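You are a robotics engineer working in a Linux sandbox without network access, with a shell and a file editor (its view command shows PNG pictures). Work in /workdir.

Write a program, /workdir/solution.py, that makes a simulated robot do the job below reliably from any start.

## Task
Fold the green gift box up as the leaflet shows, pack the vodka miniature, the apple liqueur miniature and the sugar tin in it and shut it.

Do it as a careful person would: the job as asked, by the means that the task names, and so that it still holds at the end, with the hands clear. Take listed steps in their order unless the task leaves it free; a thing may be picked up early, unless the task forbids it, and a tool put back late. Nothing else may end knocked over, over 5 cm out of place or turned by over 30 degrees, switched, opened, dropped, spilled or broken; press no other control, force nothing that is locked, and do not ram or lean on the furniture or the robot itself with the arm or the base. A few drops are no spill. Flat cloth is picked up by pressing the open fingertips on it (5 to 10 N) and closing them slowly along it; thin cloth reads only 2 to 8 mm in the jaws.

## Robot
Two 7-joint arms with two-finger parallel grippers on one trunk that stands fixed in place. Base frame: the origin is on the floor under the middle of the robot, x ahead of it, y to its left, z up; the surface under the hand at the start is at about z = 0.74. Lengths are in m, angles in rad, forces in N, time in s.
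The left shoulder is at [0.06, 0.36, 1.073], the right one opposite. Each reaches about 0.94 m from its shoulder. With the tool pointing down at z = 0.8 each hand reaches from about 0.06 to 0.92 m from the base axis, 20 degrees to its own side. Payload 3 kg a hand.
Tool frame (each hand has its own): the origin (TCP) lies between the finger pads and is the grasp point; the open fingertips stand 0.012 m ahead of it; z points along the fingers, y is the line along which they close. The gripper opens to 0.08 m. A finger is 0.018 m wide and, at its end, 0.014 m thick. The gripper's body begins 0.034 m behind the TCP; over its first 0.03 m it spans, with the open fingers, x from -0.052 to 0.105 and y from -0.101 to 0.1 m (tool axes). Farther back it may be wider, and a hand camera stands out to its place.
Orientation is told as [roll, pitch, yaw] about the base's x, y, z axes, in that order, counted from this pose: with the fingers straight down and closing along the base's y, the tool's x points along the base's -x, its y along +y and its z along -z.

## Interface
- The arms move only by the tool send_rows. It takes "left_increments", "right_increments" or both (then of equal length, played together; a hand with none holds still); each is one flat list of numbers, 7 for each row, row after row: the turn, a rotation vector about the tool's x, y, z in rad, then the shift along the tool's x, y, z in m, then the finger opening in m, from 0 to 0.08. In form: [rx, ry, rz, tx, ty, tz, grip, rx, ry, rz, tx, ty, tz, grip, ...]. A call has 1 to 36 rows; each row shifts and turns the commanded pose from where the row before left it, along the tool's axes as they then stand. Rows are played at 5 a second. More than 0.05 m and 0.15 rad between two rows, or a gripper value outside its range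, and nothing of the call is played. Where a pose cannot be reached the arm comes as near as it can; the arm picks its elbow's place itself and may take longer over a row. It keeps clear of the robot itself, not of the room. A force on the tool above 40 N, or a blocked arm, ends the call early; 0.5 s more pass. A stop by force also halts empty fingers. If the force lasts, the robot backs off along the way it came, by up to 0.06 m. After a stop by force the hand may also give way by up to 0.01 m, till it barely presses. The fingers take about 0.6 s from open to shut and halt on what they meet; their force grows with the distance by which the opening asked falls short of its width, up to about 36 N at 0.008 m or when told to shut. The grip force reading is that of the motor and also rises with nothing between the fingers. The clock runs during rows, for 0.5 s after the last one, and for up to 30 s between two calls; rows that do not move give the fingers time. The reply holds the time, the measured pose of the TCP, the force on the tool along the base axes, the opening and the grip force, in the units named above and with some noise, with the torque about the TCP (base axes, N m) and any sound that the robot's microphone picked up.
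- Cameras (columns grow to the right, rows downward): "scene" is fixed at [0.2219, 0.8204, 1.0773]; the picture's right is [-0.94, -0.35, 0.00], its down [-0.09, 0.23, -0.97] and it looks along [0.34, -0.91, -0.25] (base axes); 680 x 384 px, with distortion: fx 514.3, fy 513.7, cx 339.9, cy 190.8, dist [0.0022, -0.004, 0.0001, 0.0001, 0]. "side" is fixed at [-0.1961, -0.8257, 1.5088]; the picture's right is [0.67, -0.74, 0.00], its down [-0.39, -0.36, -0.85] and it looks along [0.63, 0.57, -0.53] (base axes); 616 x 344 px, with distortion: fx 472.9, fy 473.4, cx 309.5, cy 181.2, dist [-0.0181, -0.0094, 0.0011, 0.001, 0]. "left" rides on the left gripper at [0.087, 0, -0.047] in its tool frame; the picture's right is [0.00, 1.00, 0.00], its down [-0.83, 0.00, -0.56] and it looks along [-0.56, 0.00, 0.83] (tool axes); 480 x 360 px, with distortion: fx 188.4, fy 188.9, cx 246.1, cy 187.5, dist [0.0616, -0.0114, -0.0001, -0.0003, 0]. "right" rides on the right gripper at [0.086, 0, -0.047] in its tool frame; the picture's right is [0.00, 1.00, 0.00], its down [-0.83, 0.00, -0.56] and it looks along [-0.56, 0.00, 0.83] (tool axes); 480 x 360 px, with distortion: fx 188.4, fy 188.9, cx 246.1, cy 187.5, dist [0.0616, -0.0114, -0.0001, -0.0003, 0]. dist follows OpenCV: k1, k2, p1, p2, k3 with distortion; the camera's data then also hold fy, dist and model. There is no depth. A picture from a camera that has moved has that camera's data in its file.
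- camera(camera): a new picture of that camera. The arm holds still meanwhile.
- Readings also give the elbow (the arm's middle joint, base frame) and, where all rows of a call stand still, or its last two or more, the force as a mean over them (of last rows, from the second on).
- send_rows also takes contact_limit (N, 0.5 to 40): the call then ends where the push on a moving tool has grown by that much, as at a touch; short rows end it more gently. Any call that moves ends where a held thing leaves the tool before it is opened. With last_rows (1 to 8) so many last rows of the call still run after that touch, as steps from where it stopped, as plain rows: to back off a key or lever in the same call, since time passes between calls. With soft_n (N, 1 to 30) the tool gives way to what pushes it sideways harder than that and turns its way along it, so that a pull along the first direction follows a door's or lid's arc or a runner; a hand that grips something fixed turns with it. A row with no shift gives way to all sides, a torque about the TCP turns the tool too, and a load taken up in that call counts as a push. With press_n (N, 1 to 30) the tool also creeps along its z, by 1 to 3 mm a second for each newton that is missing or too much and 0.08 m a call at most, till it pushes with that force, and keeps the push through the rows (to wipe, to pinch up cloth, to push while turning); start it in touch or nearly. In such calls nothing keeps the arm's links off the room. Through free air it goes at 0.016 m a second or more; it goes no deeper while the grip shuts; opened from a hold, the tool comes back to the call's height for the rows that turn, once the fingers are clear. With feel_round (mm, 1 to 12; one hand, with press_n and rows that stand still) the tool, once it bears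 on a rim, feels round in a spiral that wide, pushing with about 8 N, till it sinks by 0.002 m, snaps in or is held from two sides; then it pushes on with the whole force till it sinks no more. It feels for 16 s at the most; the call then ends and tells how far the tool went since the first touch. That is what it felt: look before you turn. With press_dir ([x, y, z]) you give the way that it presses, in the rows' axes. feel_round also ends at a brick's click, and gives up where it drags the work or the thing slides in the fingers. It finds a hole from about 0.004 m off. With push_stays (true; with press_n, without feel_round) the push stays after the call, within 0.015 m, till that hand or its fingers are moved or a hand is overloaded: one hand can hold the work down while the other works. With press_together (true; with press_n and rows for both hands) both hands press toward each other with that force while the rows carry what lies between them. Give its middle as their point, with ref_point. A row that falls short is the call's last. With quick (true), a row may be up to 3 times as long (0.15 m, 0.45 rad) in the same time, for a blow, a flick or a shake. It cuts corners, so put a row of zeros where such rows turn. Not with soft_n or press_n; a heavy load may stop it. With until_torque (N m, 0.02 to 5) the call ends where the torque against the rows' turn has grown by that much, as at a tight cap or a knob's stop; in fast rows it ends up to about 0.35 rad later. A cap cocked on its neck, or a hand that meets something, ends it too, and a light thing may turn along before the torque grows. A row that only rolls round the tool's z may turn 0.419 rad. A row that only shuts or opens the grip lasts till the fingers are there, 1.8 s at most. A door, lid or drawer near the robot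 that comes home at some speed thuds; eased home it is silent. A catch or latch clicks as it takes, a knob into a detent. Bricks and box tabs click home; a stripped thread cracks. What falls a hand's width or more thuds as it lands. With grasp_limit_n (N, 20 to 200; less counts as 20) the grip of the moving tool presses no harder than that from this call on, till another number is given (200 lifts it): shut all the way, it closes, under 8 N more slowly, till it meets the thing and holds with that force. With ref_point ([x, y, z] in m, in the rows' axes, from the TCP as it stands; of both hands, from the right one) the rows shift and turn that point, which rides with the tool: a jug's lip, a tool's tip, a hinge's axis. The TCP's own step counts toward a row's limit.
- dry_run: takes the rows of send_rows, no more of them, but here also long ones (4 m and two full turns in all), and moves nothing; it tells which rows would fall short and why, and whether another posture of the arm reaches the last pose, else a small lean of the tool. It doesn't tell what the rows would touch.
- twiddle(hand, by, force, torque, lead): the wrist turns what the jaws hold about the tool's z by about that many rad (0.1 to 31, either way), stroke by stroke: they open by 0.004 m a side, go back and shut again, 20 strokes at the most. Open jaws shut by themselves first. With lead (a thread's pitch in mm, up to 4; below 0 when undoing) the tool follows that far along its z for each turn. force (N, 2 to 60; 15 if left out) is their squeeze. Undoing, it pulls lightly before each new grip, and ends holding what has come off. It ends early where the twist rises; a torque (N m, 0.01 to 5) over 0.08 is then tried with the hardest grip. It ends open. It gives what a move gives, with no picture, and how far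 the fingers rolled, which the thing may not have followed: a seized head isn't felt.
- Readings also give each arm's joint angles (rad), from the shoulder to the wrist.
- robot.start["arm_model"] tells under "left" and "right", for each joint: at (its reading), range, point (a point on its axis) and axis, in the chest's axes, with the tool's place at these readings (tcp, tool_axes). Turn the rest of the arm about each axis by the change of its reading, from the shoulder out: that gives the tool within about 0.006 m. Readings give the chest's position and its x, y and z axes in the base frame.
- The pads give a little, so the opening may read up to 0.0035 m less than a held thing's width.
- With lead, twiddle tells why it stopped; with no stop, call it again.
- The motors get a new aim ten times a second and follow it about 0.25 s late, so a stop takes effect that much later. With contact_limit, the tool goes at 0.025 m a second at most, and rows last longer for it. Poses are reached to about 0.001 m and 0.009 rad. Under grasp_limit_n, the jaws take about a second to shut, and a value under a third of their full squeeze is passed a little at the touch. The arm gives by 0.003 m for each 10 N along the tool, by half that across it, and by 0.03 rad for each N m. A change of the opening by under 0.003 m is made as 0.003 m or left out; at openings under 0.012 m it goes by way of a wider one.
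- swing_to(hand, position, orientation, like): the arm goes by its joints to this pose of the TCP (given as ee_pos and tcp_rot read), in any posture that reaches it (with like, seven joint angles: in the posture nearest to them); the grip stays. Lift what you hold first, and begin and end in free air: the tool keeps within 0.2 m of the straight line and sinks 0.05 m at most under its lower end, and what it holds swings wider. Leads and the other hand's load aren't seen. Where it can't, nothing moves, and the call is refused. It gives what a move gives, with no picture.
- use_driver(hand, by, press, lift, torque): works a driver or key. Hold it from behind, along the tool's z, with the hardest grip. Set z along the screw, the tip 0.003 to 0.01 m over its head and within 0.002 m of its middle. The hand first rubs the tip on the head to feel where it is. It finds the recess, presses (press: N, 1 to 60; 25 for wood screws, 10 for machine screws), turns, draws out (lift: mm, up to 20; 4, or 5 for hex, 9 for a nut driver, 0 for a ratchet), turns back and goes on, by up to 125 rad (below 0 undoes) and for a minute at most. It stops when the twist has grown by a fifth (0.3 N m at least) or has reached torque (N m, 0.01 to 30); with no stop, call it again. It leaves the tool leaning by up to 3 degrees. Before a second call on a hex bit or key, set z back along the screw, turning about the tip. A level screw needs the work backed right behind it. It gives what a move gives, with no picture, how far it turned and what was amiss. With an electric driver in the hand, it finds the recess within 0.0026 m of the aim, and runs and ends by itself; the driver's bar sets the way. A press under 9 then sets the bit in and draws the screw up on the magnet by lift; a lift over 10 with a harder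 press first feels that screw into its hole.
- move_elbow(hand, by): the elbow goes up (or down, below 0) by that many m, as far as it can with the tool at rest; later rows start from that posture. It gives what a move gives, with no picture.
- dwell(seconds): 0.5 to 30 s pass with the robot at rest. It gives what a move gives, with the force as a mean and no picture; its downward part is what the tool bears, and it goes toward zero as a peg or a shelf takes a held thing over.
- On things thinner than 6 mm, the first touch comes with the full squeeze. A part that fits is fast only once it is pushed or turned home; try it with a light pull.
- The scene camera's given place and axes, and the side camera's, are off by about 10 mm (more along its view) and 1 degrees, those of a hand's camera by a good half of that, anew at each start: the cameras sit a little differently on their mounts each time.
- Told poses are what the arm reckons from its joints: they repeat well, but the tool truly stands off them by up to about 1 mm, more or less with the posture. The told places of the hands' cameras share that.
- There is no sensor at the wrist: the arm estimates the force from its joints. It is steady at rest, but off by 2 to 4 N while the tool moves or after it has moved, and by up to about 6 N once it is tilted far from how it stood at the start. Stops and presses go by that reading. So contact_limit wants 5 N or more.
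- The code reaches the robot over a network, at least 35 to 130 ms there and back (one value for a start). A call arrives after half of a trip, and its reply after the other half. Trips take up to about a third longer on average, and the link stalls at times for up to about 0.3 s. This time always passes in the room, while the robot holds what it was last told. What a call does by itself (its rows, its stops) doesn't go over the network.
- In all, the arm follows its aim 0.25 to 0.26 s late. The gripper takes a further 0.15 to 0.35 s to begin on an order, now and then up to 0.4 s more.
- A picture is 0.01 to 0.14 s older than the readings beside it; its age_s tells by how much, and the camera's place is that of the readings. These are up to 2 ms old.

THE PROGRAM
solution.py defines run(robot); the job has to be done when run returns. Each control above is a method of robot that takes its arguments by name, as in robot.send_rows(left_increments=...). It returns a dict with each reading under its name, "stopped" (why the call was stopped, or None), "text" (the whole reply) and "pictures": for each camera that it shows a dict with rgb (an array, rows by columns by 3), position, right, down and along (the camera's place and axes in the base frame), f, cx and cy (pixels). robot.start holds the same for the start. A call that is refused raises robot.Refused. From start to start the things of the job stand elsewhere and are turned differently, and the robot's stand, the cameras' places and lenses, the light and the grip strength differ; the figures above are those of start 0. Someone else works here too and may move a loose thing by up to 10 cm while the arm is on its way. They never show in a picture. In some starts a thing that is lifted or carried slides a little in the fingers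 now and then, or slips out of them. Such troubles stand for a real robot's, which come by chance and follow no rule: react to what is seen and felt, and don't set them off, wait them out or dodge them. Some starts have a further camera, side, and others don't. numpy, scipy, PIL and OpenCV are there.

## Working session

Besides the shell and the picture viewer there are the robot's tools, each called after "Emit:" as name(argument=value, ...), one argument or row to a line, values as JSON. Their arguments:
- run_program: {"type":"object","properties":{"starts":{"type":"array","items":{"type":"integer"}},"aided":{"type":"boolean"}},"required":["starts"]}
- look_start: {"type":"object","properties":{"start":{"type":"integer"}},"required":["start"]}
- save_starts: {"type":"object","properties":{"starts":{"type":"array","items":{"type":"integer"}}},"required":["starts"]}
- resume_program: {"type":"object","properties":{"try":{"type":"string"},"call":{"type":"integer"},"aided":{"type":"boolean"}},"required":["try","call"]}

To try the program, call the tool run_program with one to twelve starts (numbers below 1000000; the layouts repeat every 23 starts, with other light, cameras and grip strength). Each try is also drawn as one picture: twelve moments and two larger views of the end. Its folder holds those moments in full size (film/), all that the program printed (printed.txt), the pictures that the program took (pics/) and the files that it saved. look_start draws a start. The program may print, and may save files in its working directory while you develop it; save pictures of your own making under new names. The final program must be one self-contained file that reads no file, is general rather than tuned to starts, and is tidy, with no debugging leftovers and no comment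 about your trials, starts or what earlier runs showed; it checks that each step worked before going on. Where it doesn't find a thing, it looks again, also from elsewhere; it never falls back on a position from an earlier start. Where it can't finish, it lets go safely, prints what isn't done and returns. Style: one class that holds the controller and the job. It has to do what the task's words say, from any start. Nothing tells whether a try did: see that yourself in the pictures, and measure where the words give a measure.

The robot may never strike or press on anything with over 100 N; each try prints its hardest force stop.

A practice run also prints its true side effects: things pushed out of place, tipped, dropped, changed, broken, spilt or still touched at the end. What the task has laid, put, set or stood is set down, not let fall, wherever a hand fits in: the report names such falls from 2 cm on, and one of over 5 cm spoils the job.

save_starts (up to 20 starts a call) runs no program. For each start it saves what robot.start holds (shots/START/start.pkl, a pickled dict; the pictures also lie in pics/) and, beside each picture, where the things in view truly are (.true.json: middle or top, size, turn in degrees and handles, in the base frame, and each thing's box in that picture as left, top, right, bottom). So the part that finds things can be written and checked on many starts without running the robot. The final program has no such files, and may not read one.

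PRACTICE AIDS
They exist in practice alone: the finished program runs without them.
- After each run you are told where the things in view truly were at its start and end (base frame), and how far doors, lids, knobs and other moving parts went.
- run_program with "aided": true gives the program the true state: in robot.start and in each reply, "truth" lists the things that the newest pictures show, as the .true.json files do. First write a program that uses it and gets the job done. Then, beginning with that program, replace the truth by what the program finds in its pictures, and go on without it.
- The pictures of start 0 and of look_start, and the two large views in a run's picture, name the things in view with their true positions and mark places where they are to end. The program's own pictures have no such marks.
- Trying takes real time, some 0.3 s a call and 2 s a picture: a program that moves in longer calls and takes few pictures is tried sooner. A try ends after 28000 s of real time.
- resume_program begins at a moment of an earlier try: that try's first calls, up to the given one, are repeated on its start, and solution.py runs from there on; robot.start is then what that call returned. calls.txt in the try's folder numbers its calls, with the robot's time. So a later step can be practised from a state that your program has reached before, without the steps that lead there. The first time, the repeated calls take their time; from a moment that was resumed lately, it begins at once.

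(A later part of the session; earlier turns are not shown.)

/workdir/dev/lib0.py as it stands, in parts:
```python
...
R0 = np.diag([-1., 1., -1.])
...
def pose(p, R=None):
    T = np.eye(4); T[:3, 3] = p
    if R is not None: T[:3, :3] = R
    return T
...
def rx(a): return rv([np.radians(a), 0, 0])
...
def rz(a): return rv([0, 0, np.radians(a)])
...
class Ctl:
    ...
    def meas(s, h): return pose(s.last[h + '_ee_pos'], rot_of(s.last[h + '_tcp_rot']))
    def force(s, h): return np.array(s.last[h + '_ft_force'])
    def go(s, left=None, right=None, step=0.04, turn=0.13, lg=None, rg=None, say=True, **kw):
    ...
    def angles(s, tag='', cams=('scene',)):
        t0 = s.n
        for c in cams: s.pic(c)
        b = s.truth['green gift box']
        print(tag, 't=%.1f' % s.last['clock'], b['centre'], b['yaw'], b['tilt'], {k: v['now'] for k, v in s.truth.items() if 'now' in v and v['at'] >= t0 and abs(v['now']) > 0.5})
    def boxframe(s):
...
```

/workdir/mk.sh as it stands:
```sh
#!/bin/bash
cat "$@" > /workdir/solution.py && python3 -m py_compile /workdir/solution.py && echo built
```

Emit:
resume_program(
  try="007_start22",
  call=6,
  aided=false,
)

```text
start 22: the program ran to its end; ended at 80 s after 61 calls; force stops 0; side effects: gift box is still touched; picture: runs/009_start22/film.png
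truly, at the start (base frame, m): green gift box middle [0.477, 0.067, 0.741], turned -93.0 degrees; vodka miniature middle [0.439, -0.247, 0.75], turned -108.0 degrees; green gift box inside top [0.481, 0.067, 0.743], turned -93.0 degrees; apple liqueur miniature middle [0.673, -0.192, 0.75], turned 126.0 degrees; sugar tin middle [0.775, 0.191, 0.749], turned -144.0 degrees; green gift box left lid wing middle [0.669, 0.171, 0.741], turned to 0.0 degrees (shut 90.0, open 0.0); green gift box left back ear middle [0.576, 0.189, 0.741], turned to 0.0 degrees (shut 90.0, open 0.0); green gift box lid middle [0.661, 0.056, 0.741], turned to -0.0 degrees (shut 90.0, open 0.0); green gift box back wall middle [0.57, 0.061, 0.741], turned to -0.0 degrees (shut 90.0, open 0.0); green gift box right inner wall middle [0.465, -0.137, 0.741], turned to 0.0 degrees (shut 90.0, open 0.0); green gift box left outer wall middle [0.485, 0.202, 0.741], turned to 0.0 degrees (shut 90.0, open 0.0); green gift box left wall top middle [0.487, 0.236, 0.741], turned to 0.0 degrees (shut 90.0, open 0.0); green gift box right back ear middle [0.561, -0.066, 0.741], turned to 0.0 degrees (shut 90.0, open 0.0); green gift box left inner wall middle [0.489, 0.271, 0.741], turned to 0.0 degrees (shut 90.0, open 0.0); green gift box right wall top middle [0.467, -0.103, 0.741], turned to 0.0 degrees (shut 90.0, open 0.0); green gift box tuck flap middle [0.749, 0.051, 0.741], turned to -0.0 degrees (shut 90.0, open 0.0)
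truly, at the end (base frame, m): green gift box middle [0.483, 0.065, 0.741], turned -94.0 degrees; vodka miniature middle [0.439, -0.247, 0.75], turned -108.0 degrees; green gift box inside top [0.487, 0.064, 0.743], turned -94.0 degrees; apple liqueur miniature middle [0.673, -0.192, 0.75], turned 126.0 degrees; sugar tin middle [0.775, 0.191, 0.749], turned -144.0 degrees; green gift box back wall middle [0.576, 0.059, 0.741], turned to -0.0 degrees (shut 90.0, open 0.0); green gift box front wall middle [0.391, 0.07, 0.742], turned to 0.0 degrees (shut 90.0, open 0.0); green gift box left back ear middle [0.583, 0.186, 0.742], turned to 0.0 degrees (shut 90.0, open 0.0); green gift box left outer wall middle [0.492, 0.199, 0.742], turned to 0.0 degrees (shut 90.0, open 0.0); green gift box left front ear middle [0.4, 0.198, 0.742], turned to 0.0 degrees (shut 90.0, open 0.0); green gift box lid middle [0.667, 0.053, 0.742], turned to 0.0 degrees (shut 90.0, open 0.0); green gift box left wall top middle [0.494, 0.234, 0.742], turned to -0.0 degrees (shut 90.0, open 0.0); green gift box left lid wing middle [0.676, 0.168, 0.742], turned to 0.0 degrees (shut 90.0, open 0.0); green gift box right back ear middle [0.566, -0.069, 0.742], turned to 0.0 degrees (shut 90.0, open 0.0); green gift box right front ear middle [0.383, -0.057, 0.742], turned to 0.0 degrees (shut 90.0, open 0.0); green gift box right outer wall middle [0.474, -0.07, 0.742], turned to 0.0 degrees (shut 90.0, open 0.0)
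truly, parts that move: green gift box left lid wing turns from 90 (shut) to 0 (open) degrees: 0 at the start, 0 to 0 on the way, 0 at the end; green gift box left back ear turns from 90 (shut) to 0 (open) degrees: 0 at the start, 0 to 0 on the way, 0 at the end; green gift box lid turns from 90 (shut) to 0 (open) degrees: -0 at the start, -0 to -0 on the way, 0 at the end; green gift box back wall turns from 90 (shut) to 0 (open) degrees: -0 at the start, -0 to -0 on the way, -0 at the end; green gift box right inner wall turns from 90 (shut) to 0 (open) degrees: 0 at the start, 0 to 0 on the way, 0 at the end; green gift box left outer wall turns from 90 (shut) to 0 (open) degrees: 0 at the start, 0 to 0 on the way, 0 at the end; green gift box left wall top turns from 90 (shut) to 0 (open) degrees: 0 at the start, 0 to 0 on the way, -0 at the end; green gift box right back ear turns from 90 (shut) to 0 (open) degrees: 0 at the start, 0 to 0 on the way, 0 at the end
row 6 (right hand): the force on the tool changed by as much as was asked; the commanded pose now lies on the row's line, as far along as the tool got
#4 t=16.4 real=1.5 rows=1 | l err=[ 0.3 -0.3  4.8] a=0.2 F=[-4.   1.1 12. ] w=0.0802 
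0.0 -30 -145 5   tip [ -30.1 -144.8    0.6] [ 0.1 -3.1  5.5] 0.0 he tool changed by as m [ 0.  -0.9  0.6] []
#9 t=21.9 real=1.5 rows=1 | l err=[ 0.2 -0.1  4.8] a=0.2 F=[-4.4  1.1 11.7] w=0.0802 
0.0 -30 -145 0   tip [ -30.  -144.7    0.1] [-0.5  0.1  0.3] 0.0 he tool changed by as m [-0.7 -0.5 -0.1] []
#14 t=27.9 real=1.7 rows=1 | l err=[ 0.2 -0.2  4.8] a=0.2 F=[-4.3  1.5 10.3] w=0.0802 
0.0 -30 -145 15   tip [ -30.  -144.9    2.6] [-0.4  0.9  1.9] 0.0 he tool changed by as m [ 0.  -0.6  0. ] []
#19 t=33.3 real=1.8 rows=1 | l err=[ 0.2 -0.1  4.8] a=0.2 F=[-4.2  1.3 11. ] w=0.0802 
0.0 -30 -145 5   tip [ -30.  -145.6    1. ] [ 0.  -1.6 -0.3] 0.0 he tool changed by as m [-1.2 -0.5  0.3] []
#24 t=38.6 real=2.2 rows=1 | l err=[ 0.3 -0.3  4.8] a=0.2 F=[-4.1  0.9 10.7] w=0.0802 
0.0 -30 -145 5   tip [ -29.9 -144.7    0.7] [0.6 0.6 0. ] 0.0 he tool changed by as m [-0.6 -0.3  0.5] []
#29 t=44.2 real=1.8 rows=1 | l err=[-0.1 -0.2  4.8] a=0.3 F=[-3.6  1.3 11.1] w=0.0802 
0.0 -30 -145 5   tip [ -30.1 -145.2    0.9] [-1.2 -1.  -1. ] 0.0 he tool changed by as m [-0.6 -0.5  1. ] []
#34 t=49.9 real=1.6 rows=1 | l err=[ 0.3 -0.3  4.7] a=0.2 F=[-4.7  1.9 11.8] w=0.0802 
0.03 -30 -145 5   tip [ -29.9 -145.1    1. ] [1.6 0.1 0. ] 0.03 he tool changed by as m [-0.7  0.1  0.5] []
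#39 t=55.2 real=1.8 rows=1 | l err=[ 0.2 -0.2  4.8] a=0.2 F=[-4.   2.6 11.7] w=0.0802 
0.03 -30 -145 0   tip [ -30.5 -144.6    0.1] [ 0.1  2.  -1.6] 0.03 he tool changed by as m [-0.1  0.3  0.8] []
#44 t=61.1 real=1.7 rows=1 | l err=[ 0.2 -0.2  4.7] a=0.2 F=[-3.6  2.4 11.4] w=0.0798 
0.03 -30 -145 15   tip [ -30.3 -145.1    2.7] [ 0.5 -0.5 -0.1] 0.03 he tool changed by as m [0.3 0.2 0.2] []
#49 t=66.6 real=2.0 rows=1 | l err=[ 0.7 -0.3  4.9] a=0.2 F=[-2.6  1.8 10.7] w=0.0802 
0.03 -30 -145 5   tip [ -29.8 -145.2    0.8] [ 1.2  0.2 -2.3] 0.03 he tool changed by as m [0.6 0.3 0.1] []
#54 t=71.8 real=1.6 rows=1 | l err=[ 0.4 -0.2  4.8] a=0.2 F=[-3.   2.4 11.1] w=0.0798 
0.03 -30 -145 5   tip [ -29.7 -145.8    0.8] [-1.9  1.7 -0.9] 0.03 he tool changed by as m [-0.4  0.5  0.5] []
#59 t=77.2 real=1.7 rows=1 | l err=[ 0.1 -0.4  4.7] a=0.2 F=[-4.1  2.2 11.5] w=0.0802 
0.03 -30 -145 5   tip [ -30.2 -144.6    0.9] [ 0.5  0.3 -1.1] 0.03 he tool changed by as m [0.  0.5 0.4] []
```

```bash
cd /workdir
cat > dev/e2.py <<'E'
def run(robot):
    c = Ctl(robot)
    B = c.boxframe()
    def P(x, y, z, R, pt=(0, 0, 12)):
        return B @ pose(np.array([x, y, z]) / 1e3 - R @ (np.array(pt) / 1e3), R)
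    RL = rx(-15) @ rz(-90) @ R0
    RR = rx(10) @ rz(90) @ R0               # camera toward box -y
    X = -30
    c.go(left=P(-130, 45, 180, R0), right=P(200, -145, 180, RR), lg=0.08, rg=0., say=0)
    c.go(left=P(-30, 45, 80, RL), say=0)
    c.go(left=P(-30, 45, 80, RL), right=P(X, -145, 80, RR), say=0)
    c.go(left=P(-30, 45, 8, RL), right=P(X, -135, 8, RR), say=0)
    c.go(left=[c.cmd['left']] * 10, press_n=15, push_stays=True)
    pt = (-9, 0, 12); z0 = 3.6
    c.go(right=P(X, -130, z0, RR, pt))
    print(c.force('left'))
    c.go(right=P(X, -120, z0, RR, pt), contact_limit=5, step=0.001)
    print(c.force('left'))
    y0 = (np.linalg.inv(B) @ c.meas('right') @ [-0.009, 0, 0.012, 1])[1] * 1e3
    print('y0', y0)
    RR = rx(0) @ rz(90) @ R0; z0 = 0.6
    c.go(right=P(X, -130, 5, RR, pt))
    c.go(right=P(X, -130, z0, RR, pt), step=0.002)
    c.go(right=P(X, -120, z0, RR, pt), contact_limit=5, step=0.001)
    print(c.force('left'))
    y0 = (np.linalg.inv(B) @ c.meas('right') @ [-0.009, 0, 0.012, 1])[1] * 1e3
    print('y0', y0)
    L = -61.6 - y0 - 1.0
    def arc(a, L=L, off=-1.3):
        a = np.radians(a)
        return P(X, -61.6 - L * np.cos(a) + off * np.sin(a), z0 + 1.3 + L * np.sin(a) + off * np.cos(a), RR, pt)
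    c.go(right=[arc(0)] * 3)
    c.go(right=[arc(a) for a in range(1, 11)])
    c.angles('10')
    c.go(right=[arc(a) for a in range(12, 31, 2)])
    c.angles('30'); print(c.force('left'))
    c.go(right=arc(30, L + 15))
    c.angles('released')
E
./mk.sh dev/lib0.py dev/e2.py
```

```text
built
```

Emit:
run_program(
  starts=[22],
  aided=true,
)

```text
start 22: the program ran to its end; ended at 26 s after 17 calls; force stops 0; side effects: gift box is still touched; picture: runs/010_start22/film.png
truly, at the start (base frame, m): green gift box middle [0.477, 0.067, 0.741], turned -93.0 degrees; vodka miniature middle [0.439, -0.247, 0.75], turned -108.0 degrees; green gift box inside top [0.481, 0.067, 0.743], turned -93.0 degrees; apple liqueur miniature middle [0.673, -0.192, 0.75], turned 126.0 degrees; sugar tin middle [0.775, 0.191, 0.749], turned -144.0 degrees; green gift box left lid wing middle [0.669, 0.171, 0.741], turned to 0.0 degrees (shut 90.0, open 0.0); green gift box left back ear middle [0.576, 0.189, 0.741], turned to 0.0 degrees (shut 90.0, open 0.0); green gift box lid middle [0.661, 0.056, 0.741], turned to -0.0 degrees (shut 90.0, open 0.0); green gift box back wall middle [0.57, 0.061, 0.741], turned to -0.0 degrees (shut 90.0, open 0.0); green gift box right inner wall middle [0.465, -0.137, 0.741], turned to 0.0 degrees (shut 90.0, open 0.0); green gift box left outer wall middle [0.485, 0.202, 0.741], turned to 0.0 degrees (shut 90.0, open 0.0); green gift box left wall top middle [0.487, 0.236, 0.741], turned to 0.0 degrees (shut 90.0, open 0.0); green gift box right back ear middle [0.561, -0.066, 0.741], turned to 0.0 degrees (shut 90.0, open 0.0); green gift box left inner wall middle [0.489, 0.271, 0.741], turned to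 0.0 degrees (shut 90.0, open 0.0); green gift box right wall top middle [0.467, -0.103, 0.741], turned to 0.0 degrees (shut 90.0, open 0.0); green gift box tuck flap middle [0.749, 0.051, 0.741], turned to -0.0 degrees (shut 90.0, open 0.0)
truly, at the end (base frame, m): green gift box middle [0.477, 0.067, 0.742], turned -93.0 degrees; vodka miniature middle [0.439, -0.247, 0.75], turned -108.0 degrees; green gift box inside top [0.481, 0.067, 0.743], turned -93.0 degrees; apple liqueur miniature middle [0.673, -0.192, 0.75], turned 126.0 degrees; sugar tin middle [0.775, 0.191, 0.749], turned -144.0 degrees; green gift box back wall middle [0.57, 0.061, 0.741], turned to 0.0 degrees (shut 90.0, open 0.0); green gift box front wall middle [0.385, 0.072, 0.742], turned to -0.0 degrees (shut 90.0, open 0.0); green gift box left back ear middle [0.576, 0.189, 0.742], turned to 0.0 degrees (shut 90.0, open 0.0); green gift box left outer wall middle [0.485, 0.202, 0.742], turned to 0.0 degrees (shut 90.0, open 0.0); green gift box left front ear middle [0.393, 0.199, 0.742], turned to 0.0 degrees (shut 90.0, open 0.0); green gift box lid middle [0.661, 0.056, 0.741], turned to -0.0 degrees (shut 90.0, open 0.0); green gift box left wall top middle [0.487, 0.236, 0.742], turned to -0.0 degrees (shut 90.0, open 0.0); green gift box left lid wing middle [0.669, 0.171, 0.741], turned to 0.0 degrees (shut 90.0, open 0.0); green gift box right back ear middle [0.561, -0.066, 0.742], turned to 0.0 degrees (shut 90.0, open 0.0); green gift box right outer wall middle [0.469, -0.068, 0.742], turned to 0.0 degrees (shut 90.0, open 0.0); green gift box right front ear middle [0.378, -0.055, 0.742], turned to 0.0 degrees (shut 90.0, open 0.0)
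truly, parts that move: green gift box left lid wing turns from 90 (shut) to 0 (open) degrees: 0 at the start, 0 to 0 on the way, 0 at the end; green gift box left back ear turns from 90 (shut) to 0 (open) degrees: 0 at the start, 0 to 0 on the way, 0 at the end; green gift box lid turns from 90 (shut) to 0 (open) degrees: -0 at the start, -0 to -0 on the way, -0 at the end; green gift box back wall turns from 90 (shut) to 0 (open) degrees: -0 at the start, -0 to -0 on the way, 0 at the end; green gift box right inner wall turns from 90 (shut) to 0 (open) degrees: 0 at the start, 0 to 0 on the way, 0 at the end; green gift box left outer wall turns from 90 (shut) to 0 (open) degrees: 0 at the start, 0 to 0 on the way, 0 at the end; green gift box left wall top turns from 90 (shut) to 0 (open) degrees: 0 at the start, 0 to 0 on the way, -0 at the end; green gift box right back ear turns from 90 (shut) to 0 (open) degrees: 0 at the start, 0 to 0 on the way, 0 at the end
#5 t=12.0 real=6.8 rows=10 | l err=[-0.9  0.4 -2.8] a=0.5 F=[-2.5  2.2 16.8] w=0.0802 
#6 t=12.7 real=1.9 rows=1 | r err=[ 0.3  0.3 -0.5] a=0.1 F=[ 0.1 -0.7  0.2] w=0.0 
[-2.3  2.  16.8]
#7 t=15.3 real=7.2 rows=10 | r err=[0.2 0.7 0.1] a=0.1 F=[-2.9  0.   2.1] w=0.0 
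[-2.4  2.1 16.5]
y0 -119.86981307988506
#8 t=16.3 real=2.8 rows=2 | r err=[ 0.5  0.4 -0.1] a=0.4 F=[ 1.8  1.7 -0.7] w=0.0 
#9 t=17.4 real=3.4 rows=3 | r err=[ 0.4  0.2 -0.5] a=0.4 F=[ 1.7 -0.1  1.4] w=0.0 
#10 t=18.5 real=3.4 rows=10 | r err=[-9.9  0.7 -0.4] a=0.4 F=[ 0.9 -0.3 -0.1] w=0.0 stopped in row 3 (right hand): the force on the tool changed
[-2.5  2.  16.6]
y0 -129.89182910761235
#11 t=19.6 real=2.4 rows=3 | r err=[-0.3 -0.1 -0.3] a=0.4 F=[0.7 0.2 0.1] w=0.0 
#12 t=22.2 real=5.5 rows=10 | r err=[0.  0.3 0.2] a=0.4 F=[-0.2  0.2 -0.2] w=0.0 
10 t=22.2 [0.477, 0.067, 0.742] -93.0 0 {}
#14 t=24.9 real=5.2 rows=10 | r err=[ 0.4  0.  -0.3] a=0.4 F=[-0.8 -0.9 -1. ] w=0.0 
30 t=24.9 [0.477, 0.067, 0.742] -93.0 0 {}
[-2.2  1.4 16.6]
#16 t=25.7 real=1.6 rows=1 | r err=[ 0.4 -0.  -0. ] a=0.4 F=[ 0.4 -0.1  0.5] w=0.0 
released t=25.7 [0.477, 0.067, 0.742] -93.0 0 {}
```

```bash
cd /workdir; cat > dev/e2.py <<'E'
def run(robot):
    c = Ctl(robot)
    B = pose([0.477, 0.067, 0.74], rz(-93.34))
    def P(x, y, z, R, pt=(0, 0, 12)):
        return B @ pose(np.array([x, y, z]) / 1e3 - R @ (np.array(pt) / 1e3), R)
    X = -30; pt = (-9, 0, 12)
    RR = rx(0) @ rz(90) @ R0; z0 = 0.7
    c.go(right=P(X, -128, 5, RR, pt), say=0)
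    c.go(right=P(X, -128, z0, RR, pt), step=0.002, say=0)
    for y in (-126, -125, -124, -123, -122.5):
        c.go(right=[P(X, y, z0, RR, pt)] * 3)
    L = 122.5 - 61.6
    def arc(a, L=L, off=-1.3):
        a = np.radians(a)
        return P(X, -61.6 - L * np.cos(a) + off * np.sin(a), z0 + 1.3 + L * np.sin(a) + off * np.cos(a), RR, pt)
    c.go(right=[arc(a) for a in range(1, 11)])
    c.angles('10')
    c.go(right=[arc(a) for a in range(12, 31, 2)])
    c.angles('30'); print(c.force('left'))
    c.go(right=arc(30, L + 15))
    c.angles('released')
E
./mk.sh dev/lib0.py dev/e2.py
```

```text
built
```

Emit:
resume_program(
  try="010_start22",
  call=6,
  aided=true,
)

```text
start 22: the program ran to its end; ended at 27 s after 13 calls; force stops 0; side effects: gift box is still touched; picture: runs/011_start22/film.png
truly, at the start (base frame, m): green gift box middle [0.477, 0.067, 0.741], turned -93.0 degrees; vodka miniature middle [0.439, -0.247, 0.75], turned -108.0 degrees; green gift box inside top [0.481, 0.067, 0.743], turned -93.0 degrees; apple liqueur miniature middle [0.673, -0.192, 0.75], turned 126.0 degrees; sugar tin middle [0.775, 0.191, 0.749], turned -144.0 degrees; green gift box left lid wing middle [0.669, 0.171, 0.741], turned to 0.0 degrees (shut 90.0, open 0.0); green gift box left back ear middle [0.576, 0.189, 0.741], turned to 0.0 degrees (shut 90.0, open 0.0); green gift box lid middle [0.661, 0.056, 0.741], turned to -0.0 degrees (shut 90.0, open 0.0); green gift box back wall middle [0.57, 0.061, 0.741], turned to -0.0 degrees (shut 90.0, open 0.0); green gift box right inner wall middle [0.465, -0.137, 0.741], turned to 0.0 degrees (shut 90.0, open 0.0); green gift box left outer wall middle [0.485, 0.202, 0.741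], turned to 0.0 degrees (shut 90.0, open 0.0); green gift box left wall top middle [0.487, 0.236, 0.741], turned to 0.0 degrees (shut 90.0, open 0.0); green gift box right back ear middle [0.561, -0.066, 0.741], turned to 0.0 degrees (shut 90.0, open 0.0); green gift box left inner wall middle [0.489, 0.271, 0.741], turned to 0.0 degrees (shut 90.0, open 0.0); green gift box right wall top middle [0.467, -0.103, 0.741], turned to 0.0 degrees (shut 90.0, open 0.0); green gift box tuck flap middle [0.749, 0.051, 0.741], turned to -0.0 degrees (shut 90.0, open 0.0)
truly, at the end (base frame, m): green gift box middle [0.478, 0.067, 0.742], turned -93.0 degrees; vodka miniature middle [0.439, -0.247, 0.75], turned -108.0 degrees; green gift box inside top [0.482, 0.066, 0.743], turned -93.0 degrees; apple liqueur miniature middle [0.673, -0.192, 0.75], turned 126.0 degrees; sugar tin middle [0.775, 0.191, 0.749], turned -144.0 degrees; green gift box back wall middle [0.571, 0.061, 0.741], turned to 0.0 degrees (shut 90.0, open 0.0); green gift box front wall middle [0.385, 0.072, 0.742], turned to 1.1 degrees (shut 90.0, open 0.0); green gift box left back ear middle [0.577, 0.188, 0.742], turned to 0.0 degrees (shut 90.0, open 0.0); green gift box left outer wall middle [0.486, 0.201, 0.742], turned to 0.1 degrees (shut 90.0, open 0.0); green gift box left front ear middle [0.394, 0.199, 0.742], turned to -0.0 degrees (shut 90.0, open 0.0); green gift box lid middle [0.662, 0.056, 0.742], turned to 0.0 degrees (shut 90.0, open 0.0); green gift box left wall top middle [0.488, 0.236, 0.742], turned to -0.0 degrees (shut 90.0, open 0.0); green gift box left lid wing middle [0.669, 0.171, 0.742], turned to 0.0 degrees (shut 90.0, open 0.0); green gift box right back ear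 middle [0.562, -0.066, 0.742], turned to 0.0 degrees (shut 90.0, open 0.0); green gift box right front ear middle [0.379, -0.055, 0.742], turned to -0.0 degrees (shut 90.0, open 0.0); green gift box right outer wall middle [0.47, -0.068, 0.742], turned to 0.0 degrees (shut 90.0, open 0.0)
truly, parts that move: green gift box left lid wing turns from 90 (shut) to 0 (open) degrees: 0 at the start, 0 to 0 on the way, 0 at the end; green gift box left back ear turns from 90 (shut) to 0 (open) degrees: 0 at the start, 0 to 0 on the way, 0 at the end; green gift box lid turns from 90 (shut) to 0 (open) degrees: -0 at the start, -0 to -0 on the way, 0 at the end; green gift box back wall turns from 90 (shut) to 0 (open) degrees: -0 at the start, -0 to -0 on the way, 0 at the end; green gift box right inner wall turns from 90 (shut) to 0 (open) degrees: 0 at the start, 0 to 0 on the way, 0 at the end; green gift box left outer wall turns from 90 (shut) to 0 (open) degrees: 0 at the start, 0 to 0.1 on the way, 0.1 at the end; green gift box left wall top turns from 90 (shut) to 0 (open) degrees: 0 at the start, 0 to 0 on the way, -0 at the end; green gift box right back ear turns from 90 (shut) to 0 (open) degrees: 0 at the start, 0 to 0 on the way, 0 at the end
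#3 t=16.2 real=2.8 rows=3 | r err=[0.5 0.3 0.4] a=0.2 F=[ 1.8  2.2 -0.3] w=0.0 
#4 t=17.3 real=3.6 rows=3 | r err=[ 0.2 -0.3 -0.4] a=0.2 F=[ 1.8  1.2 -0.2] w=0.0 
#5 t=18.5 real=4.0 rows=3 | r err=[0.  0.1 0. ] a=0.2 F=[1.1 1.4 0.1] w=0.0 
#6 t=19.7 real=3.3 rows=3 | r err=[-0.9 -0.   0. ] a=0.2 F=[-0.4  2.3 -0.4] w=0.0 
#7 t=20.8 real=4.3 rows=3 | r err=[-1.2  0.1  0. ] a=0.1 F=[-3.   1.2  0.5] w=0.0 
#8 t=23.4 real=5.4 rows=10 | r err=[ 0.5 -0.4  0.8] a=0.2 F=[ 1.1  1.1 -0.7] w=0.0 
10 t=23.4 [0.478, 0.067, 0.741] -93.0 0 {'front wall': 1.1}
#10 t=26.0 real=4.8 rows=10 | r err=[0.6 0.2 1. ] a=0.2 F=[ 0.3  0.9 -0.8] w=0.0 
30 t=26.0 [0.478, 0.067, 0.742] -93.0 0 {'front wall': 1.1}
[-1.4  1.4 16.2]
#12 t=26.9 real=1.5 rows=1 | r err=[ 0.9 -0.3  0.2] a=0.2 F=[-0.5  0.  -2. ] w=0.0 
released t=26.9 [0.478, 0.067, 0.742] -93.0 0 {'front wall': 1.1}
```

```bash
cd /workdir; cat > dev/e2.py <<'E'
def run(robot):
    c = Ctl(robot)
    B = pose([0.477, 0.067, 0.74], rz(-93.34))
    def P(x, y, z, R, pt=(0, 0, 12)):
        return B @ pose(np.array([x, y, z]) / 1e3 - R @ (np.array(pt) / 1e3), R)
    X = -30; pt = (-9, 0, 12)
    RR = rx(0) @ rz(90) @ R0; z0 = 0.7
    c.go(right=P(X, -128, 5, RR, pt), say=0)
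    c.go(right=P(X, -128, z0, RR, pt), step=0.002, say=0)
    c.go(right=P(X, -120.5, z0, RR, pt), step=0.002)
    L = 120.5 - 61.6
    def arc(a, L=L, off=-1.3):
        a = np.radians(a)
        return P(X, -61.6 - L * np.cos(a) + off * np.sin(a), z0 + 1.3 + L * np.sin(a) + off * np.cos(a), RR, pt)
    for a0, a1 in ((0, 3), (3, 6), (6, 10), (10, 20), (20, 30)):
        c.go(right=[arc(a) for a in np.linspace(a0, a1, 4)[1:]] + [arc(a1)] * 2)
        c.angles(str(a1))
    print(c.force('left'))
    c.go(right=arc(30, L + 15))
    c.angles('released')
E
./mk.sh dev/lib0.py dev/e2.py
```

```text
built
```

Emit:
resume_program(
  try="010_start22",
  call=6,
  aided=true,
)

```text
start 22: the program ran to its end; ended at 25 s after 15 calls; force stops 0; side effects: gift box is still touched; picture: runs/012_start22/film.png
truly, at the start (base frame, m): green gift box middle [0.477, 0.067, 0.741], turned -93.0 degrees; vodka miniature middle [0.439, -0.247, 0.75], turned -108.0 degrees; green gift box inside top [0.481, 0.067, 0.743], turned -93.0 degrees; apple liqueur miniature middle [0.673, -0.192, 0.75], turned 126.0 degrees; sugar tin middle [0.775, 0.191, 0.749], turned -144.0 degrees; green gift box left lid wing middle [0.669, 0.171, 0.741], turned to 0.0 degrees (shut 90.0, open 0.0); green gift box left back ear middle [0.576, 0.189, 0.741], turned to 0.0 degrees (shut 90.0, open 0.0); green gift box lid middle [0.661, 0.056, 0.741], turned to -0.0 degrees (shut 90.0, open 0.0); green gift box back wall middle [0.57, 0.061, 0.741], turned to -0.0 degrees (shut 90.0, open 0.0); green gift box right inner wall middle [0.465, -0.137, 0.741], turned to 0.0 degrees (shut 90.0, open 0.0); green gift box left outer wall middle [0.485, 0.202, 0.741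], turned to 0.0 degrees (shut 90.0, open 0.0); green gift box left wall top middle [0.487, 0.236, 0.741], turned to 0.0 degrees (shut 90.0, open 0.0); green gift box right back ear middle [0.561, -0.066, 0.741], turned to 0.0 degrees (shut 90.0, open 0.0); green gift box left inner wall middle [0.489, 0.271, 0.741], turned to 0.0 degrees (shut 90.0, open 0.0); green gift box right wall top middle [0.467, -0.103, 0.741], turned to 0.0 degrees (shut 90.0, open 0.0); green gift box tuck flap middle [0.749, 0.051, 0.741], turned to -0.0 degrees (shut 90.0, open 0.0)
truly, at the end (base frame, m): green gift box middle [0.479, 0.066, 0.741], turned -93.0 degrees; vodka miniature middle [0.439, -0.247, 0.75], turned -108.0 degrees; green gift box inside top [0.483, 0.066, 0.743], turned -93.0 degrees; apple liqueur miniature middle [0.673, -0.192, 0.75], turned 126.0 degrees; sugar tin middle [0.775, 0.191, 0.749], turned -144.0 degrees; green gift box back wall middle [0.572, 0.061, 0.741], turned to 0.0 degrees (shut 90.0, open 0.0); green gift box front wall middle [0.386, 0.072, 0.742], turned to 1.0 degrees (shut 90.0, open 0.0); green gift box left back ear middle [0.578, 0.188, 0.742], turned to 0.0 degrees (shut 90.0, open 0.0); green gift box left outer wall middle [0.487, 0.201, 0.742], turned to 0.1 degrees (shut 90.0, open 0.0); green gift box left front ear middle [0.395, 0.199, 0.742], turned to -0.0 degrees (shut 90.0, open 0.0); green gift box lid middle [0.663, 0.055, 0.741], turned to -0.0 degrees (shut 90.0, open 0.0); green gift box left wall top middle [0.489, 0.236, 0.742], turned to -0.0 degrees (shut 90.0, open 0.0); green gift box left lid wing middle [0.671, 0.171, 0.742], turned to 0.0 degrees (shut 90.0, open 0.0); green gift box right back ear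 middle [0.562, -0.066, 0.742], turned to 0.0 degrees (shut 90.0, open 0.0); green gift box right front ear middle [0.379, -0.055, 0.742], turned to -0.0 degrees (shut 90.0, open 0.0); green gift box right outer wall middle [0.47, -0.068, 0.742], turned to 0.1 degrees (shut 90.0, open 0.0)
truly, parts that move: green gift box left lid wing turns from 90 (shut) to 0 (open) degrees: 0 at the start, 0 to 0 on the way, 0 at the end; green gift box left back ear turns from 90 (shut) to 0 (open) degrees: 0 at the start, 0 to 0 on the way, 0 at the end; green gift box lid turns from 90 (shut) to 0 (open) degrees: -0 at the start, -0 to -0 on the way, -0 at the end; green gift box back wall turns from 90 (shut) to 0 (open) degrees: -0 at the start, -0 to 0.6 on the way, 0 at the end; green gift box right inner wall turns from 90 (shut) to 0 (open) degrees: 0 at the start, 0 to 0 on the way, 0 at the end; green gift box left outer wall turns from 90 (shut) to 0 (open) degrees: 0 at the start, 0 to 0.1 on the way, 0.1 at the end; green gift box left wall top turns from 90 (shut) to 0 (open) degrees: 0 at the start, 0 to 0 on the way, -0 at the end; green gift box right back ear turns from 90 (shut) to 0 (open) degrees: 0 at the start, 0 to 0 on the way, 0 at the end
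#3 t=16.2 real=4.2 rows=4 | r err=[-2.1  0.5 -0.2] a=0.2 F=[-6.3  1.1  1.4] w=0.0 
#4 t=17.8 real=4.0 rows=5 | r err=[-1.9  0.2 -0.8] a=0.2 F=[-5.7  1.2  0.2] w=0.0 
3 t=17.8 [0.478, 0.067, 0.742] -93.0 0 {'front wall': 2.2}
#6 t=19.4 real=5.5 rows=5 | r err=[-1.9  0.1 -1.4] a=0.2 F=[-5.9  1.6  0.2] w=0.0 
6 t=19.4 [0.479, 0.067, 0.742] -93.0 1 {'back wall': 0.6, 'front wall': 2.7}
#8 t=21.1 real=3.6 rows=5 | r err=[ 0.2 -0.5  0.4] a=0.2 F=[-0.6  1.2  0.1] w=0.0 
10 t=21.1 [0.479, 0.067, 0.741] -93.0 0 {'front wall': 1.0}
#10 t=22.7 real=3.1 rows=5 | r err=[ 0.7 -0.   0.2] a=0.2 F=[ 0.8  1.5 -2.7] w=0.0 
20 t=22.7 [0.479, 0.066, 0.741] -93.0 0 {'front wall': 1.0}
#12 t=24.3 real=3.1 rows=5 | r err=[1.  0.5 0.1] a=0.2 F=[ 1.   0.8 -1.3] w=0.0 
30 t=24.3 [0.479, 0.066, 0.741] -93.0 0 {'front wall': 1.0}
[ 0.2  0.6 14.6]
#14 t=25.2 real=2.1 rows=1 | r err=[ 0.1 -0.  -0.6] a=0.3 F=[-1.6  2.3 -0.5] w=0.0 
released t=25.2 [0.479, 0.066, 0.741] -93.0 0 {'front wall': 1.0}
```

```bash
cd /workdir; cat > dev/e2.py <<'E'
def run(robot):
    c = Ctl(robot)
    B = pose([0.477, 0.067, 0.74], rz(-93.34))
    def P(x, y, z, R, pt=(0, 0, 12)):
        return B @ pose(np.array([x, y, z]) / 1e3 - R @ (np.array(pt) / 1e3), R)
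    X = -30; pt = (-9, 0, 12)
    c.go(left=[c.cmd['left']] * 10, press_n=28, push_stays=True)
    RR = rx(0) @ rz(90) @ R0; z0 = 0.7
    c.go(right=P(X, -128, 5, RR, pt), say=0)
    c.go(right=P(X, -128, z0, RR, pt), step=0.002, say=0)
    c.go(right=P(X, -117, z0, RR, pt), step=0.002)
    L = 117 - 61.6
    def arc(a, L=62.7, off=-1.3, pre=7.3):
        a = np.radians(a)
        return P(X, -61.6 - (L - pre) * np.cos(a) + off * np.sin(a), z0 + 1.3 + L * np.sin(a) + off * np.cos(a), RR, pt)
    for a0, a1 in ((0, 3), (3, 6), (6, 10), (10, 15), (15, 20), (20, 30)):
        c.go(right=[arc(a) for a in np.linspace(a0, a1, 4)[1:]] + [arc(a1)] * 2)
        c.angles(str(a1) + str(c.force('left')))
    c.go(right=arc(30, 62 + 15))
    c.angles('released')
E
./mk.sh dev/lib0.py dev/e2.py
```

```text
built
```

Emit:
resume_program(
  try="010_start22",
  call=6,
  aided=true,
)

```text
start 22: the program ran to its end; ended at 30 s after 18 calls; force stops 1, the hardest at 40 N; side effects: gift box is still touched; picture: runs/013_start22/film.png
truly, at the start (base frame, m): green gift box middle [0.477, 0.067, 0.741], turned -93.0 degrees; vodka miniature middle [0.439, -0.247, 0.75], turned -108.0 degrees; green gift box inside top [0.481, 0.067, 0.743], turned -93.0 degrees; apple liqueur miniature middle [0.673, -0.192, 0.75], turned 126.0 degrees; sugar tin middle [0.775, 0.191, 0.749], turned -144.0 degrees; green gift box left lid wing middle [0.669, 0.171, 0.741], turned to 0.0 degrees (shut 90.0, open 0.0); green gift box left back ear middle [0.576, 0.189, 0.741], turned to 0.0 degrees (shut 90.0, open 0.0); green gift box lid middle [0.661, 0.056, 0.741], turned to -0.0 degrees (shut 90.0, open 0.0); green gift box back wall middle [0.57, 0.061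, 0.741], turned to -0.0 degrees (shut 90.0, open 0.0); green gift box right inner wall middle [0.465, -0.137, 0.741], turned to 0.0 degrees (shut 90.0, open 0.0); green gift box left outer wall middle [0.485, 0.202, 0.741], turned to 0.0 degrees (shut 90.0, open 0.0); green gift box left wall top middle [0.487, 0.236, 0.741], turned to 0.0 degrees (shut 90.0, open 0.0); green gift box right back ear middle [0.561, -0.066, 0.741], turned to 0.0 degrees (shut 90.0, open 0.0); green gift box left inner wall middle [0.489, 0.271, 0.741], turned to 0.0 degrees (shut 90.0, open 0.0); green gift box right wall top middle [0.467, -0.103, 0.741], turned to 0.0 degrees (shut 90.0, open 0.0); green gift box tuck flap middle [0.749, 0.051, 0.741], turned to -0.0 degrees (shut 90.0, open 0.0)
truly, at the end (base frame, m): green gift box middle [0.483, 0.066, 0.741], turned -93.0 degrees; vodka miniature middle [0.439, -0.247, 0.75], turned -108.0 degrees; green gift box inside top [0.487, 0.066, 0.743], turned -93.0 degrees; apple liqueur miniature middle [0.673, -0.192, 0.75], turned 126.0 degrees; sugar tin middle [0.775, 0.191, 0.749], turned -144.0 degrees; green gift box back wall middle [0.576, 0.06, 0.741], turned to -0.0 degrees (shut 90.0, open 0.0); green gift box front wall middle [0.39, 0.072, 0.742], turned to 0.2 degrees (shut 90.0, open 0.0); green gift box left back ear middle [0.582, 0.188, 0.742], turned to 0.0 degrees (shut 90.0, open 0.0); green gift box left outer wall middle [0.491, 0.201, 0.742], turned to 0.0 degrees (shut 90.0, open 0.0); green gift box left front ear middle [0.399, 0.199, 0.742], turned to 0.0 degrees (shut 90.0, open 0.0); green gift box lid middle [0.667, 0.055, 0.741], turned to 0.0 degrees (shut 90.0, open 0.0); green gift box left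 wall top middle [0.493, 0.236, 0.742], turned to 0.0 degrees (shut 90.0, open 0.0); green gift box right back ear middle [0.567, -0.067, 0.742], turned to 0.0 degrees (shut 90.0, open 0.0); green gift box left lid wing middle [0.675, 0.17, 0.742], turned to 0.0 degrees (shut 90.0, open 0.0); green gift box right front ear middle [0.384, -0.056, 0.742], turned to 0.0 degrees (shut 90.0, open 0.0); green gift box right outer wall middle [0.475, -0.069, 0.741], turned to -0.0 degrees (shut 90.0, open 0.0)
truly, parts that move: green gift box left lid wing turns from 90 (shut) to 0 (open) degrees: 0 at the start, 0 to 0 on the way, 0 at the end; green gift box left back ear turns from 90 (shut) to 0 (open) degrees: 0 at the start, 0 to 0 on the way, 0 at the end; green gift box lid turns from 90 (shut) to 0 (open) degrees: -0 at the start, -0 to -0 on the way, 0 at the end; green gift box back wall turns from 90 (shut) to 0 (open) degrees: -0 at the start, -0 to -0 on the way, -0 at the end; green gift box right inner wall turns from 90 (shut) to 0 (open) degrees: 0 at the start, 0 to 0 on the way, 0 at the end; green gift box left outer wall turns from 90 (shut) to 0 (open) degrees: 0 at the start, 0 to 0 on the way, 0 at the end; green gift box left wall top turns from 90 (shut) to 0 (open) degrees: 0 at the start, 0 to 0 on the way, 0 at the end; green gift box right back ear turns from 90 (shut) to 0 (open) degrees: 0 at the start, 0 to 0 on the way, 0 at the end
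#1 t=15.3 real=5.1 rows=10 | l err=[-0.1  0.  -0.2] a=0.4 F=[-3.   4.4 30.4] w=0.0802 
#4 t=19.5 real=5.5 rows=6 | r err=[-4.8  0.7 -0.4] a=0.3 F=[-0.4  0.7  1.8] w=0.0 stopped in row 6 (left hand): the force on the tool passed i
#5 t=21.1 real=3.6 rows=5 | r err=[0.1 0.4 0.2] a=0.3 F=[-0.5  1.5  0.6] w=0.0 
3[-0.2  0.4  0.3] t=21.1 [0.483, 0.066, 0.741] -93.0 0 {}
#7 t=22.8 real=3.0 rows=5 | r err=[-0.2  0.7 -0.3] a=0.3 F=[ 0.9  2.7 -1. ] w=0.0 
6[-0.7  0.2  0.4] t=22.8 [0.483, 0.066, 0.741] -93.0 0 {}
#9 t=24.4 real=3.4 rows=5 | r err=[-0.5 -0.1 -0.1] a=0.3 F=[ 0.   1.7 -0.8] w=0.0 
10[-0.9  0.1  0.3] t=24.4 [0.483, 0.066, 0.741] -93.0 0 {}
#11 t=26.0 real=2.9 rows=5 | r err=[-0.2  0.   0.1] a=0.3 F=[-2.   1.1 -0.2] w=0.0 
15[-0.9  0.2  0.5] t=26.0 [0.483, 0.066, 0.741] -93.0 0 {}
#13 t=27.7 real=2.7 rows=5 | r err=[-0.2  0.6  0.3] a=0.3 F=[-1.2  0.5 -0.9] w=0.0 
20[-0.8  0.1  0.4] t=27.7 [0.483, 0.066, 0.741] -93.0 0 {}
#15 t=28.9 real=2.7 rows=5 | r err=[-2.4  0.7 -5.1] a=0.3 F=[-0.5  1.3 -0.2] w=0.0 
30[-0.8  0.2  0.4] t=28.9 [0.483, 0.066, 0.741] -93.0 0 {}
#17 t=29.7 real=1.7 rows=1 | r err=[-2.6 -0.3 -4.9] a=0.2 F=[-0.4  0.2 -0.3] w=0.0 
released t=29.7 [0.483, 0.066, 0.741] -93.0 0 {}
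```

```bash
cd /workdir
cat > dev/e4.py <<'E'
def run(robot):
    c = Ctl(robot)
    B = c.boxframe()
    def P(x, y, z, R, pt=(0, 0, 12)):
        return B @ pose(np.array([x, y, z]) / 1e3 - R @ (np.array(pt) / 1e3), R)
    X = 30; L = 62.7
    Rb = rz(180) @ R0    # tool x = box +x, tool y = box -y (outer finger is +y)
    def hand(phi, w, d, z):
        return P(X, -61.6 + d, z, rx(-phi) @ Rb, (0, -w / 2 - 14, 12))
    c.go(left=P(-250, 45, 220, rz(90) @ R0), right=P(X, -86, 150, Rb), lg=0.08, rg=0.08, say=0)
    w = 80; d = 94 - L - 2
    c.go(right=hand(-1.5, w, d, 12), say=0)
    c.go(right=hand(-1.5, w, d, 3), step=0.003)
    c.go(right=hand(-1.5, w, d, -2), step=0.002)
    def at(th, w):
        # d so that the edge lies 2.3 mm up the outer pad, 1 mm squeezed
        t = np.radians(th)
        D = np.hypot(w + 14 + 1.0, 1.0)
        ez = L * np.sin(t) - 1.5
        d = np.sqrt(D * D - ez * ez) - L * np.cos(t)
        phi = np.degrees(np.arctan2(ez - 1.0, d + L * np.cos(t)))
        return hand(phi, w, d, -2)
    w = 75
    c.go(right=[at(0, w)] * 4, rg=w / 1e3)
    c.angles('0')
    for th, w in ((4, 75), (8, 72), (14, 72), (20, 69), (26, 66), (33, 63), (40, 60)):
        c.go(right=[at(th, w)] * 4, rg=w / 1e3)
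        c.angles(str(th) + ' ' + str(c.last['right_gripper_force']))
    c.go(right=[c.cmd['right']] * 4, rg=0.08)
    c.angles('released')
E
./mk.sh dev/lib0.py dev/e4.py
```

```text
built
```

Emit:
run_program(
  starts=[22],
  aided=true,
)

```text
start 22: the program ran to its end; ended at 21 s after 22 calls; force stops 0; side effects: gift box is still touched; picture: runs/014_start22/film.png
truly, at the start (base frame, m): green gift box middle [0.477, 0.067, 0.741], turned -93.0 degrees; vodka miniature middle [0.439, -0.247, 0.75], turned -108.0 degrees; green gift box inside top [0.481, 0.067, 0.743], turned -93.0 degrees; apple liqueur miniature middle [0.673, -0.192, 0.75], turned 126.0 degrees; sugar tin middle [0.775, 0.191, 0.749], turned -144.0 degrees; green gift box left lid wing middle [0.669, 0.171, 0.741], turned to 0.0 degrees (shut 90.0, open 0.0); green gift box left back ear middle [0.576, 0.189, 0.741], turned to 0.0 degrees (shut 90.0, open 0.0); green gift box lid middle [0.661, 0.056, 0.741], turned to -0.0 degrees (shut 90.0, open 0.0); green gift box back wall middle [0.57, 0.061, 0.741], turned to -0.0 degrees (shut 90.0, open 0.0); green gift box right inner wall middle [0.465, -0.137, 0.741], turned to 0.0 degrees (shut 90.0, open 0.0); green gift box left outer wall middle [0.485, 0.202, 0.741], turned to 0.0 degrees (shut 90.0, open 0.0); green gift box left wall top middle [0.487, 0.236, 0.741], turned to 0.0 degrees (shut 90.0, open 0.0); green gift box right back ear middle [0.561, -0.066, 0.741], turned to 0.0 degrees (shut 90.0, open 0.0); green gift box left inner wall middle [0.489, 0.271, 0.741], turned to 0.0 degrees (shut 90.0, open 0.0); green gift box right wall top middle [0.467, -0.103, 0.741], turned to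 0.0 degrees (shut 90.0, open 0.0); green gift box tuck flap middle [0.749, 0.051, 0.741], turned to -0.0 degrees (shut 90.0, open 0.0)
truly, at the end (base frame, m): green gift box middle [0.48, 0.068, 0.741], turned -93.0 degrees; vodka miniature middle [0.439, -0.247, 0.75], turned -108.0 degrees; green gift box inside top [0.484, 0.068, 0.743], turned -93.0 degrees; apple liqueur miniature middle [0.673, -0.192, 0.75], turned 126.0 degrees; sugar tin middle [0.775, 0.191, 0.749], turned -144.0 degrees; green gift box front wall middle [0.387, 0.074, 0.742], turned to 0.0 degrees (shut 90.0, open 0.0); green gift box right front ear middle [0.382, -0.054, 0.742], turned to 0.0 degrees (shut 90.0, open 0.0); green gift box right outer wall middle [0.473, -0.066, 0.742], turned to 0.0 degrees (shut 90.0, open 0.0); green gift box left front ear middle [0.395, 0.201, 0.742], turned to 0.0 degrees (shut 90.0, open 0.0); green gift box right wall top middle [0.471, -0.101, 0.742], turned to 0.0 degrees (shut 90.0, open 0.0); green gift box back wall middle [0.573, 0.063, 0.742], turned to 0.0 degrees (shut 90.0, open 0.0); green gift box left outer wall middle [0.487, 0.203, 0.742], turned to 0.0 degrees (shut 90.0, open 0.0); green gift box right inner wall middle [0.469, -0.135, 0.742], turned to -0.0 degrees (shut 90.0, open 0.0); green gift box right back ear middle [0.565, -0.064, 0.742], turned to 0.0 degrees (shut 90.0, open 0.0); green gift box left wall top middle [0.489, 0.238, 0.742], turned to 0.0 degrees (shut 90.0, open 0.0); green gift box left back ear middle [0.579, 0.191, 0.742], turned to 0.0 degrees (shut 90.0, open 0.0)
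truly, parts that move: green gift box left lid wing turns from 90 (shut) to 0 (open) degrees: 0 at the start, 0 to 0 on the way, 0 at the end; green gift box left back ear turns from 90 (shut) to 0 (open) degrees: 0 at the start, 0 to 0 on the way, 0 at the end; green gift box lid turns from 90 (shut) to 0 (open) degrees: -0 at the start, -0 to -0 on the way, -0 at the end; green gift box back wall turns from 90 (shut) to 0 (open) degrees: -0 at the start, -0 to -0 on the way, 0 at the end; green gift box right inner wall turns from 90 (shut) to 0 (open) degrees: 0 at the start, 0 to 0 on the way, -0 at the end; green gift box left outer wall turns from 90 (shut) to 0 (open) degrees: 0 at the start, 0 to 0 on the way, 0 at the end; green gift box left wall top turns from 90 (shut) to 0 (open) degrees: 0 at the start, 0 to 0 on the way, 0 at the end; green gift box right back ear turns from 90 (shut) to 0 (open) degrees: 0 at the start, 0 to 0 on the way, 0 at the end
#3 t=5.5 real=2.1 rows=3 | r err=[0.2 0.5 0.2] a=0.3 F=[-0.2 -0.5  2.1] w=0.0798 
#4 t=6.7 real=3.8 rows=3 | r err=[0.2 0.5 5. ] a=0.4 F=[-2.9 -3.4 12.4] w=0.0798 
#5 t=8.0 real=4.9 rows=4 | r err=[0.7 1.2 5.2] a=0.3 F=[-2.4 -1.2 14.3] w=0.0768 
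0 t=8.0 [0.478, 0.067, 0.741] -94.0 0 {}
#7 t=9.5 real=3.5 rows=4 | r err=[0.4 1.  4.1] a=1.1 F=[-0.9 -0.7  8.3] w=0.0768 
4 2.9 t=9.5 [0.478, 0.067, 0.741] -94.0 0 {'front wall': 2.4}
#9 t=11.4 real=4.4 rows=4 | r err=[1.9 1.1 3.7] a=0.9 F=[-1.   1.8  8.5] w=0.0752 
8 5.6 t=11.4 [0.478, 0.067, 0.741] -93.0 0 {'front wall': 5.9}
#11 t=12.8 real=4.3 rows=4 | r err=[2.1 0.8 3.3] a=1.1 F=[-0.3 -0.7  7.3] w=0.0726 
14 0.1 t=12.8 [0.479, 0.067, 0.741] -93.0 0 {}
#13 t=14.3 real=4.1 rows=4 | r err=[2.6 1.  3.5] a=1.1 F=[ 2.  -1.1  8.2] w=0.0695 
20 0.0 t=14.3 [0.477, 0.067, 0.741] -93.0 0 {}
#15 t=15.7 real=2.8 rows=4 | r err=[2.8 0.7 3.6] a=1.3 F=[1.7 1.2 7. ] w=0.0657 
26 0.3 t=15.7 [0.475, 0.068, 0.741] -94.0 0 {}
#17 t=17.1 real=2.8 rows=4 | r err=[3.6 0.7 3.6] a=1.0 F=[0.1 2.1 6.1] w=0.0623 
33 0.0 t=17.1 [0.474, 0.068, 0.741] -93.0 0 {}
#19 t=18.6 real=3.3 rows=4 | r err=[3.7 0.3 3.2] a=1.2 F=[2.6 0.8 7.5] w=0.0589 
40 0.0 t=18.6 [0.472, 0.067, 0.741] -93.0 0 {}
#21 t=21.2 real=7.2 rows=4 | r err=[4.2 1.6 7.4] a=2.1 F=[-3.6  1.9  7.3] w=0.0783 
released t=21.2 [0.48, 0.068, 0.741] -93.0 0 {}
```

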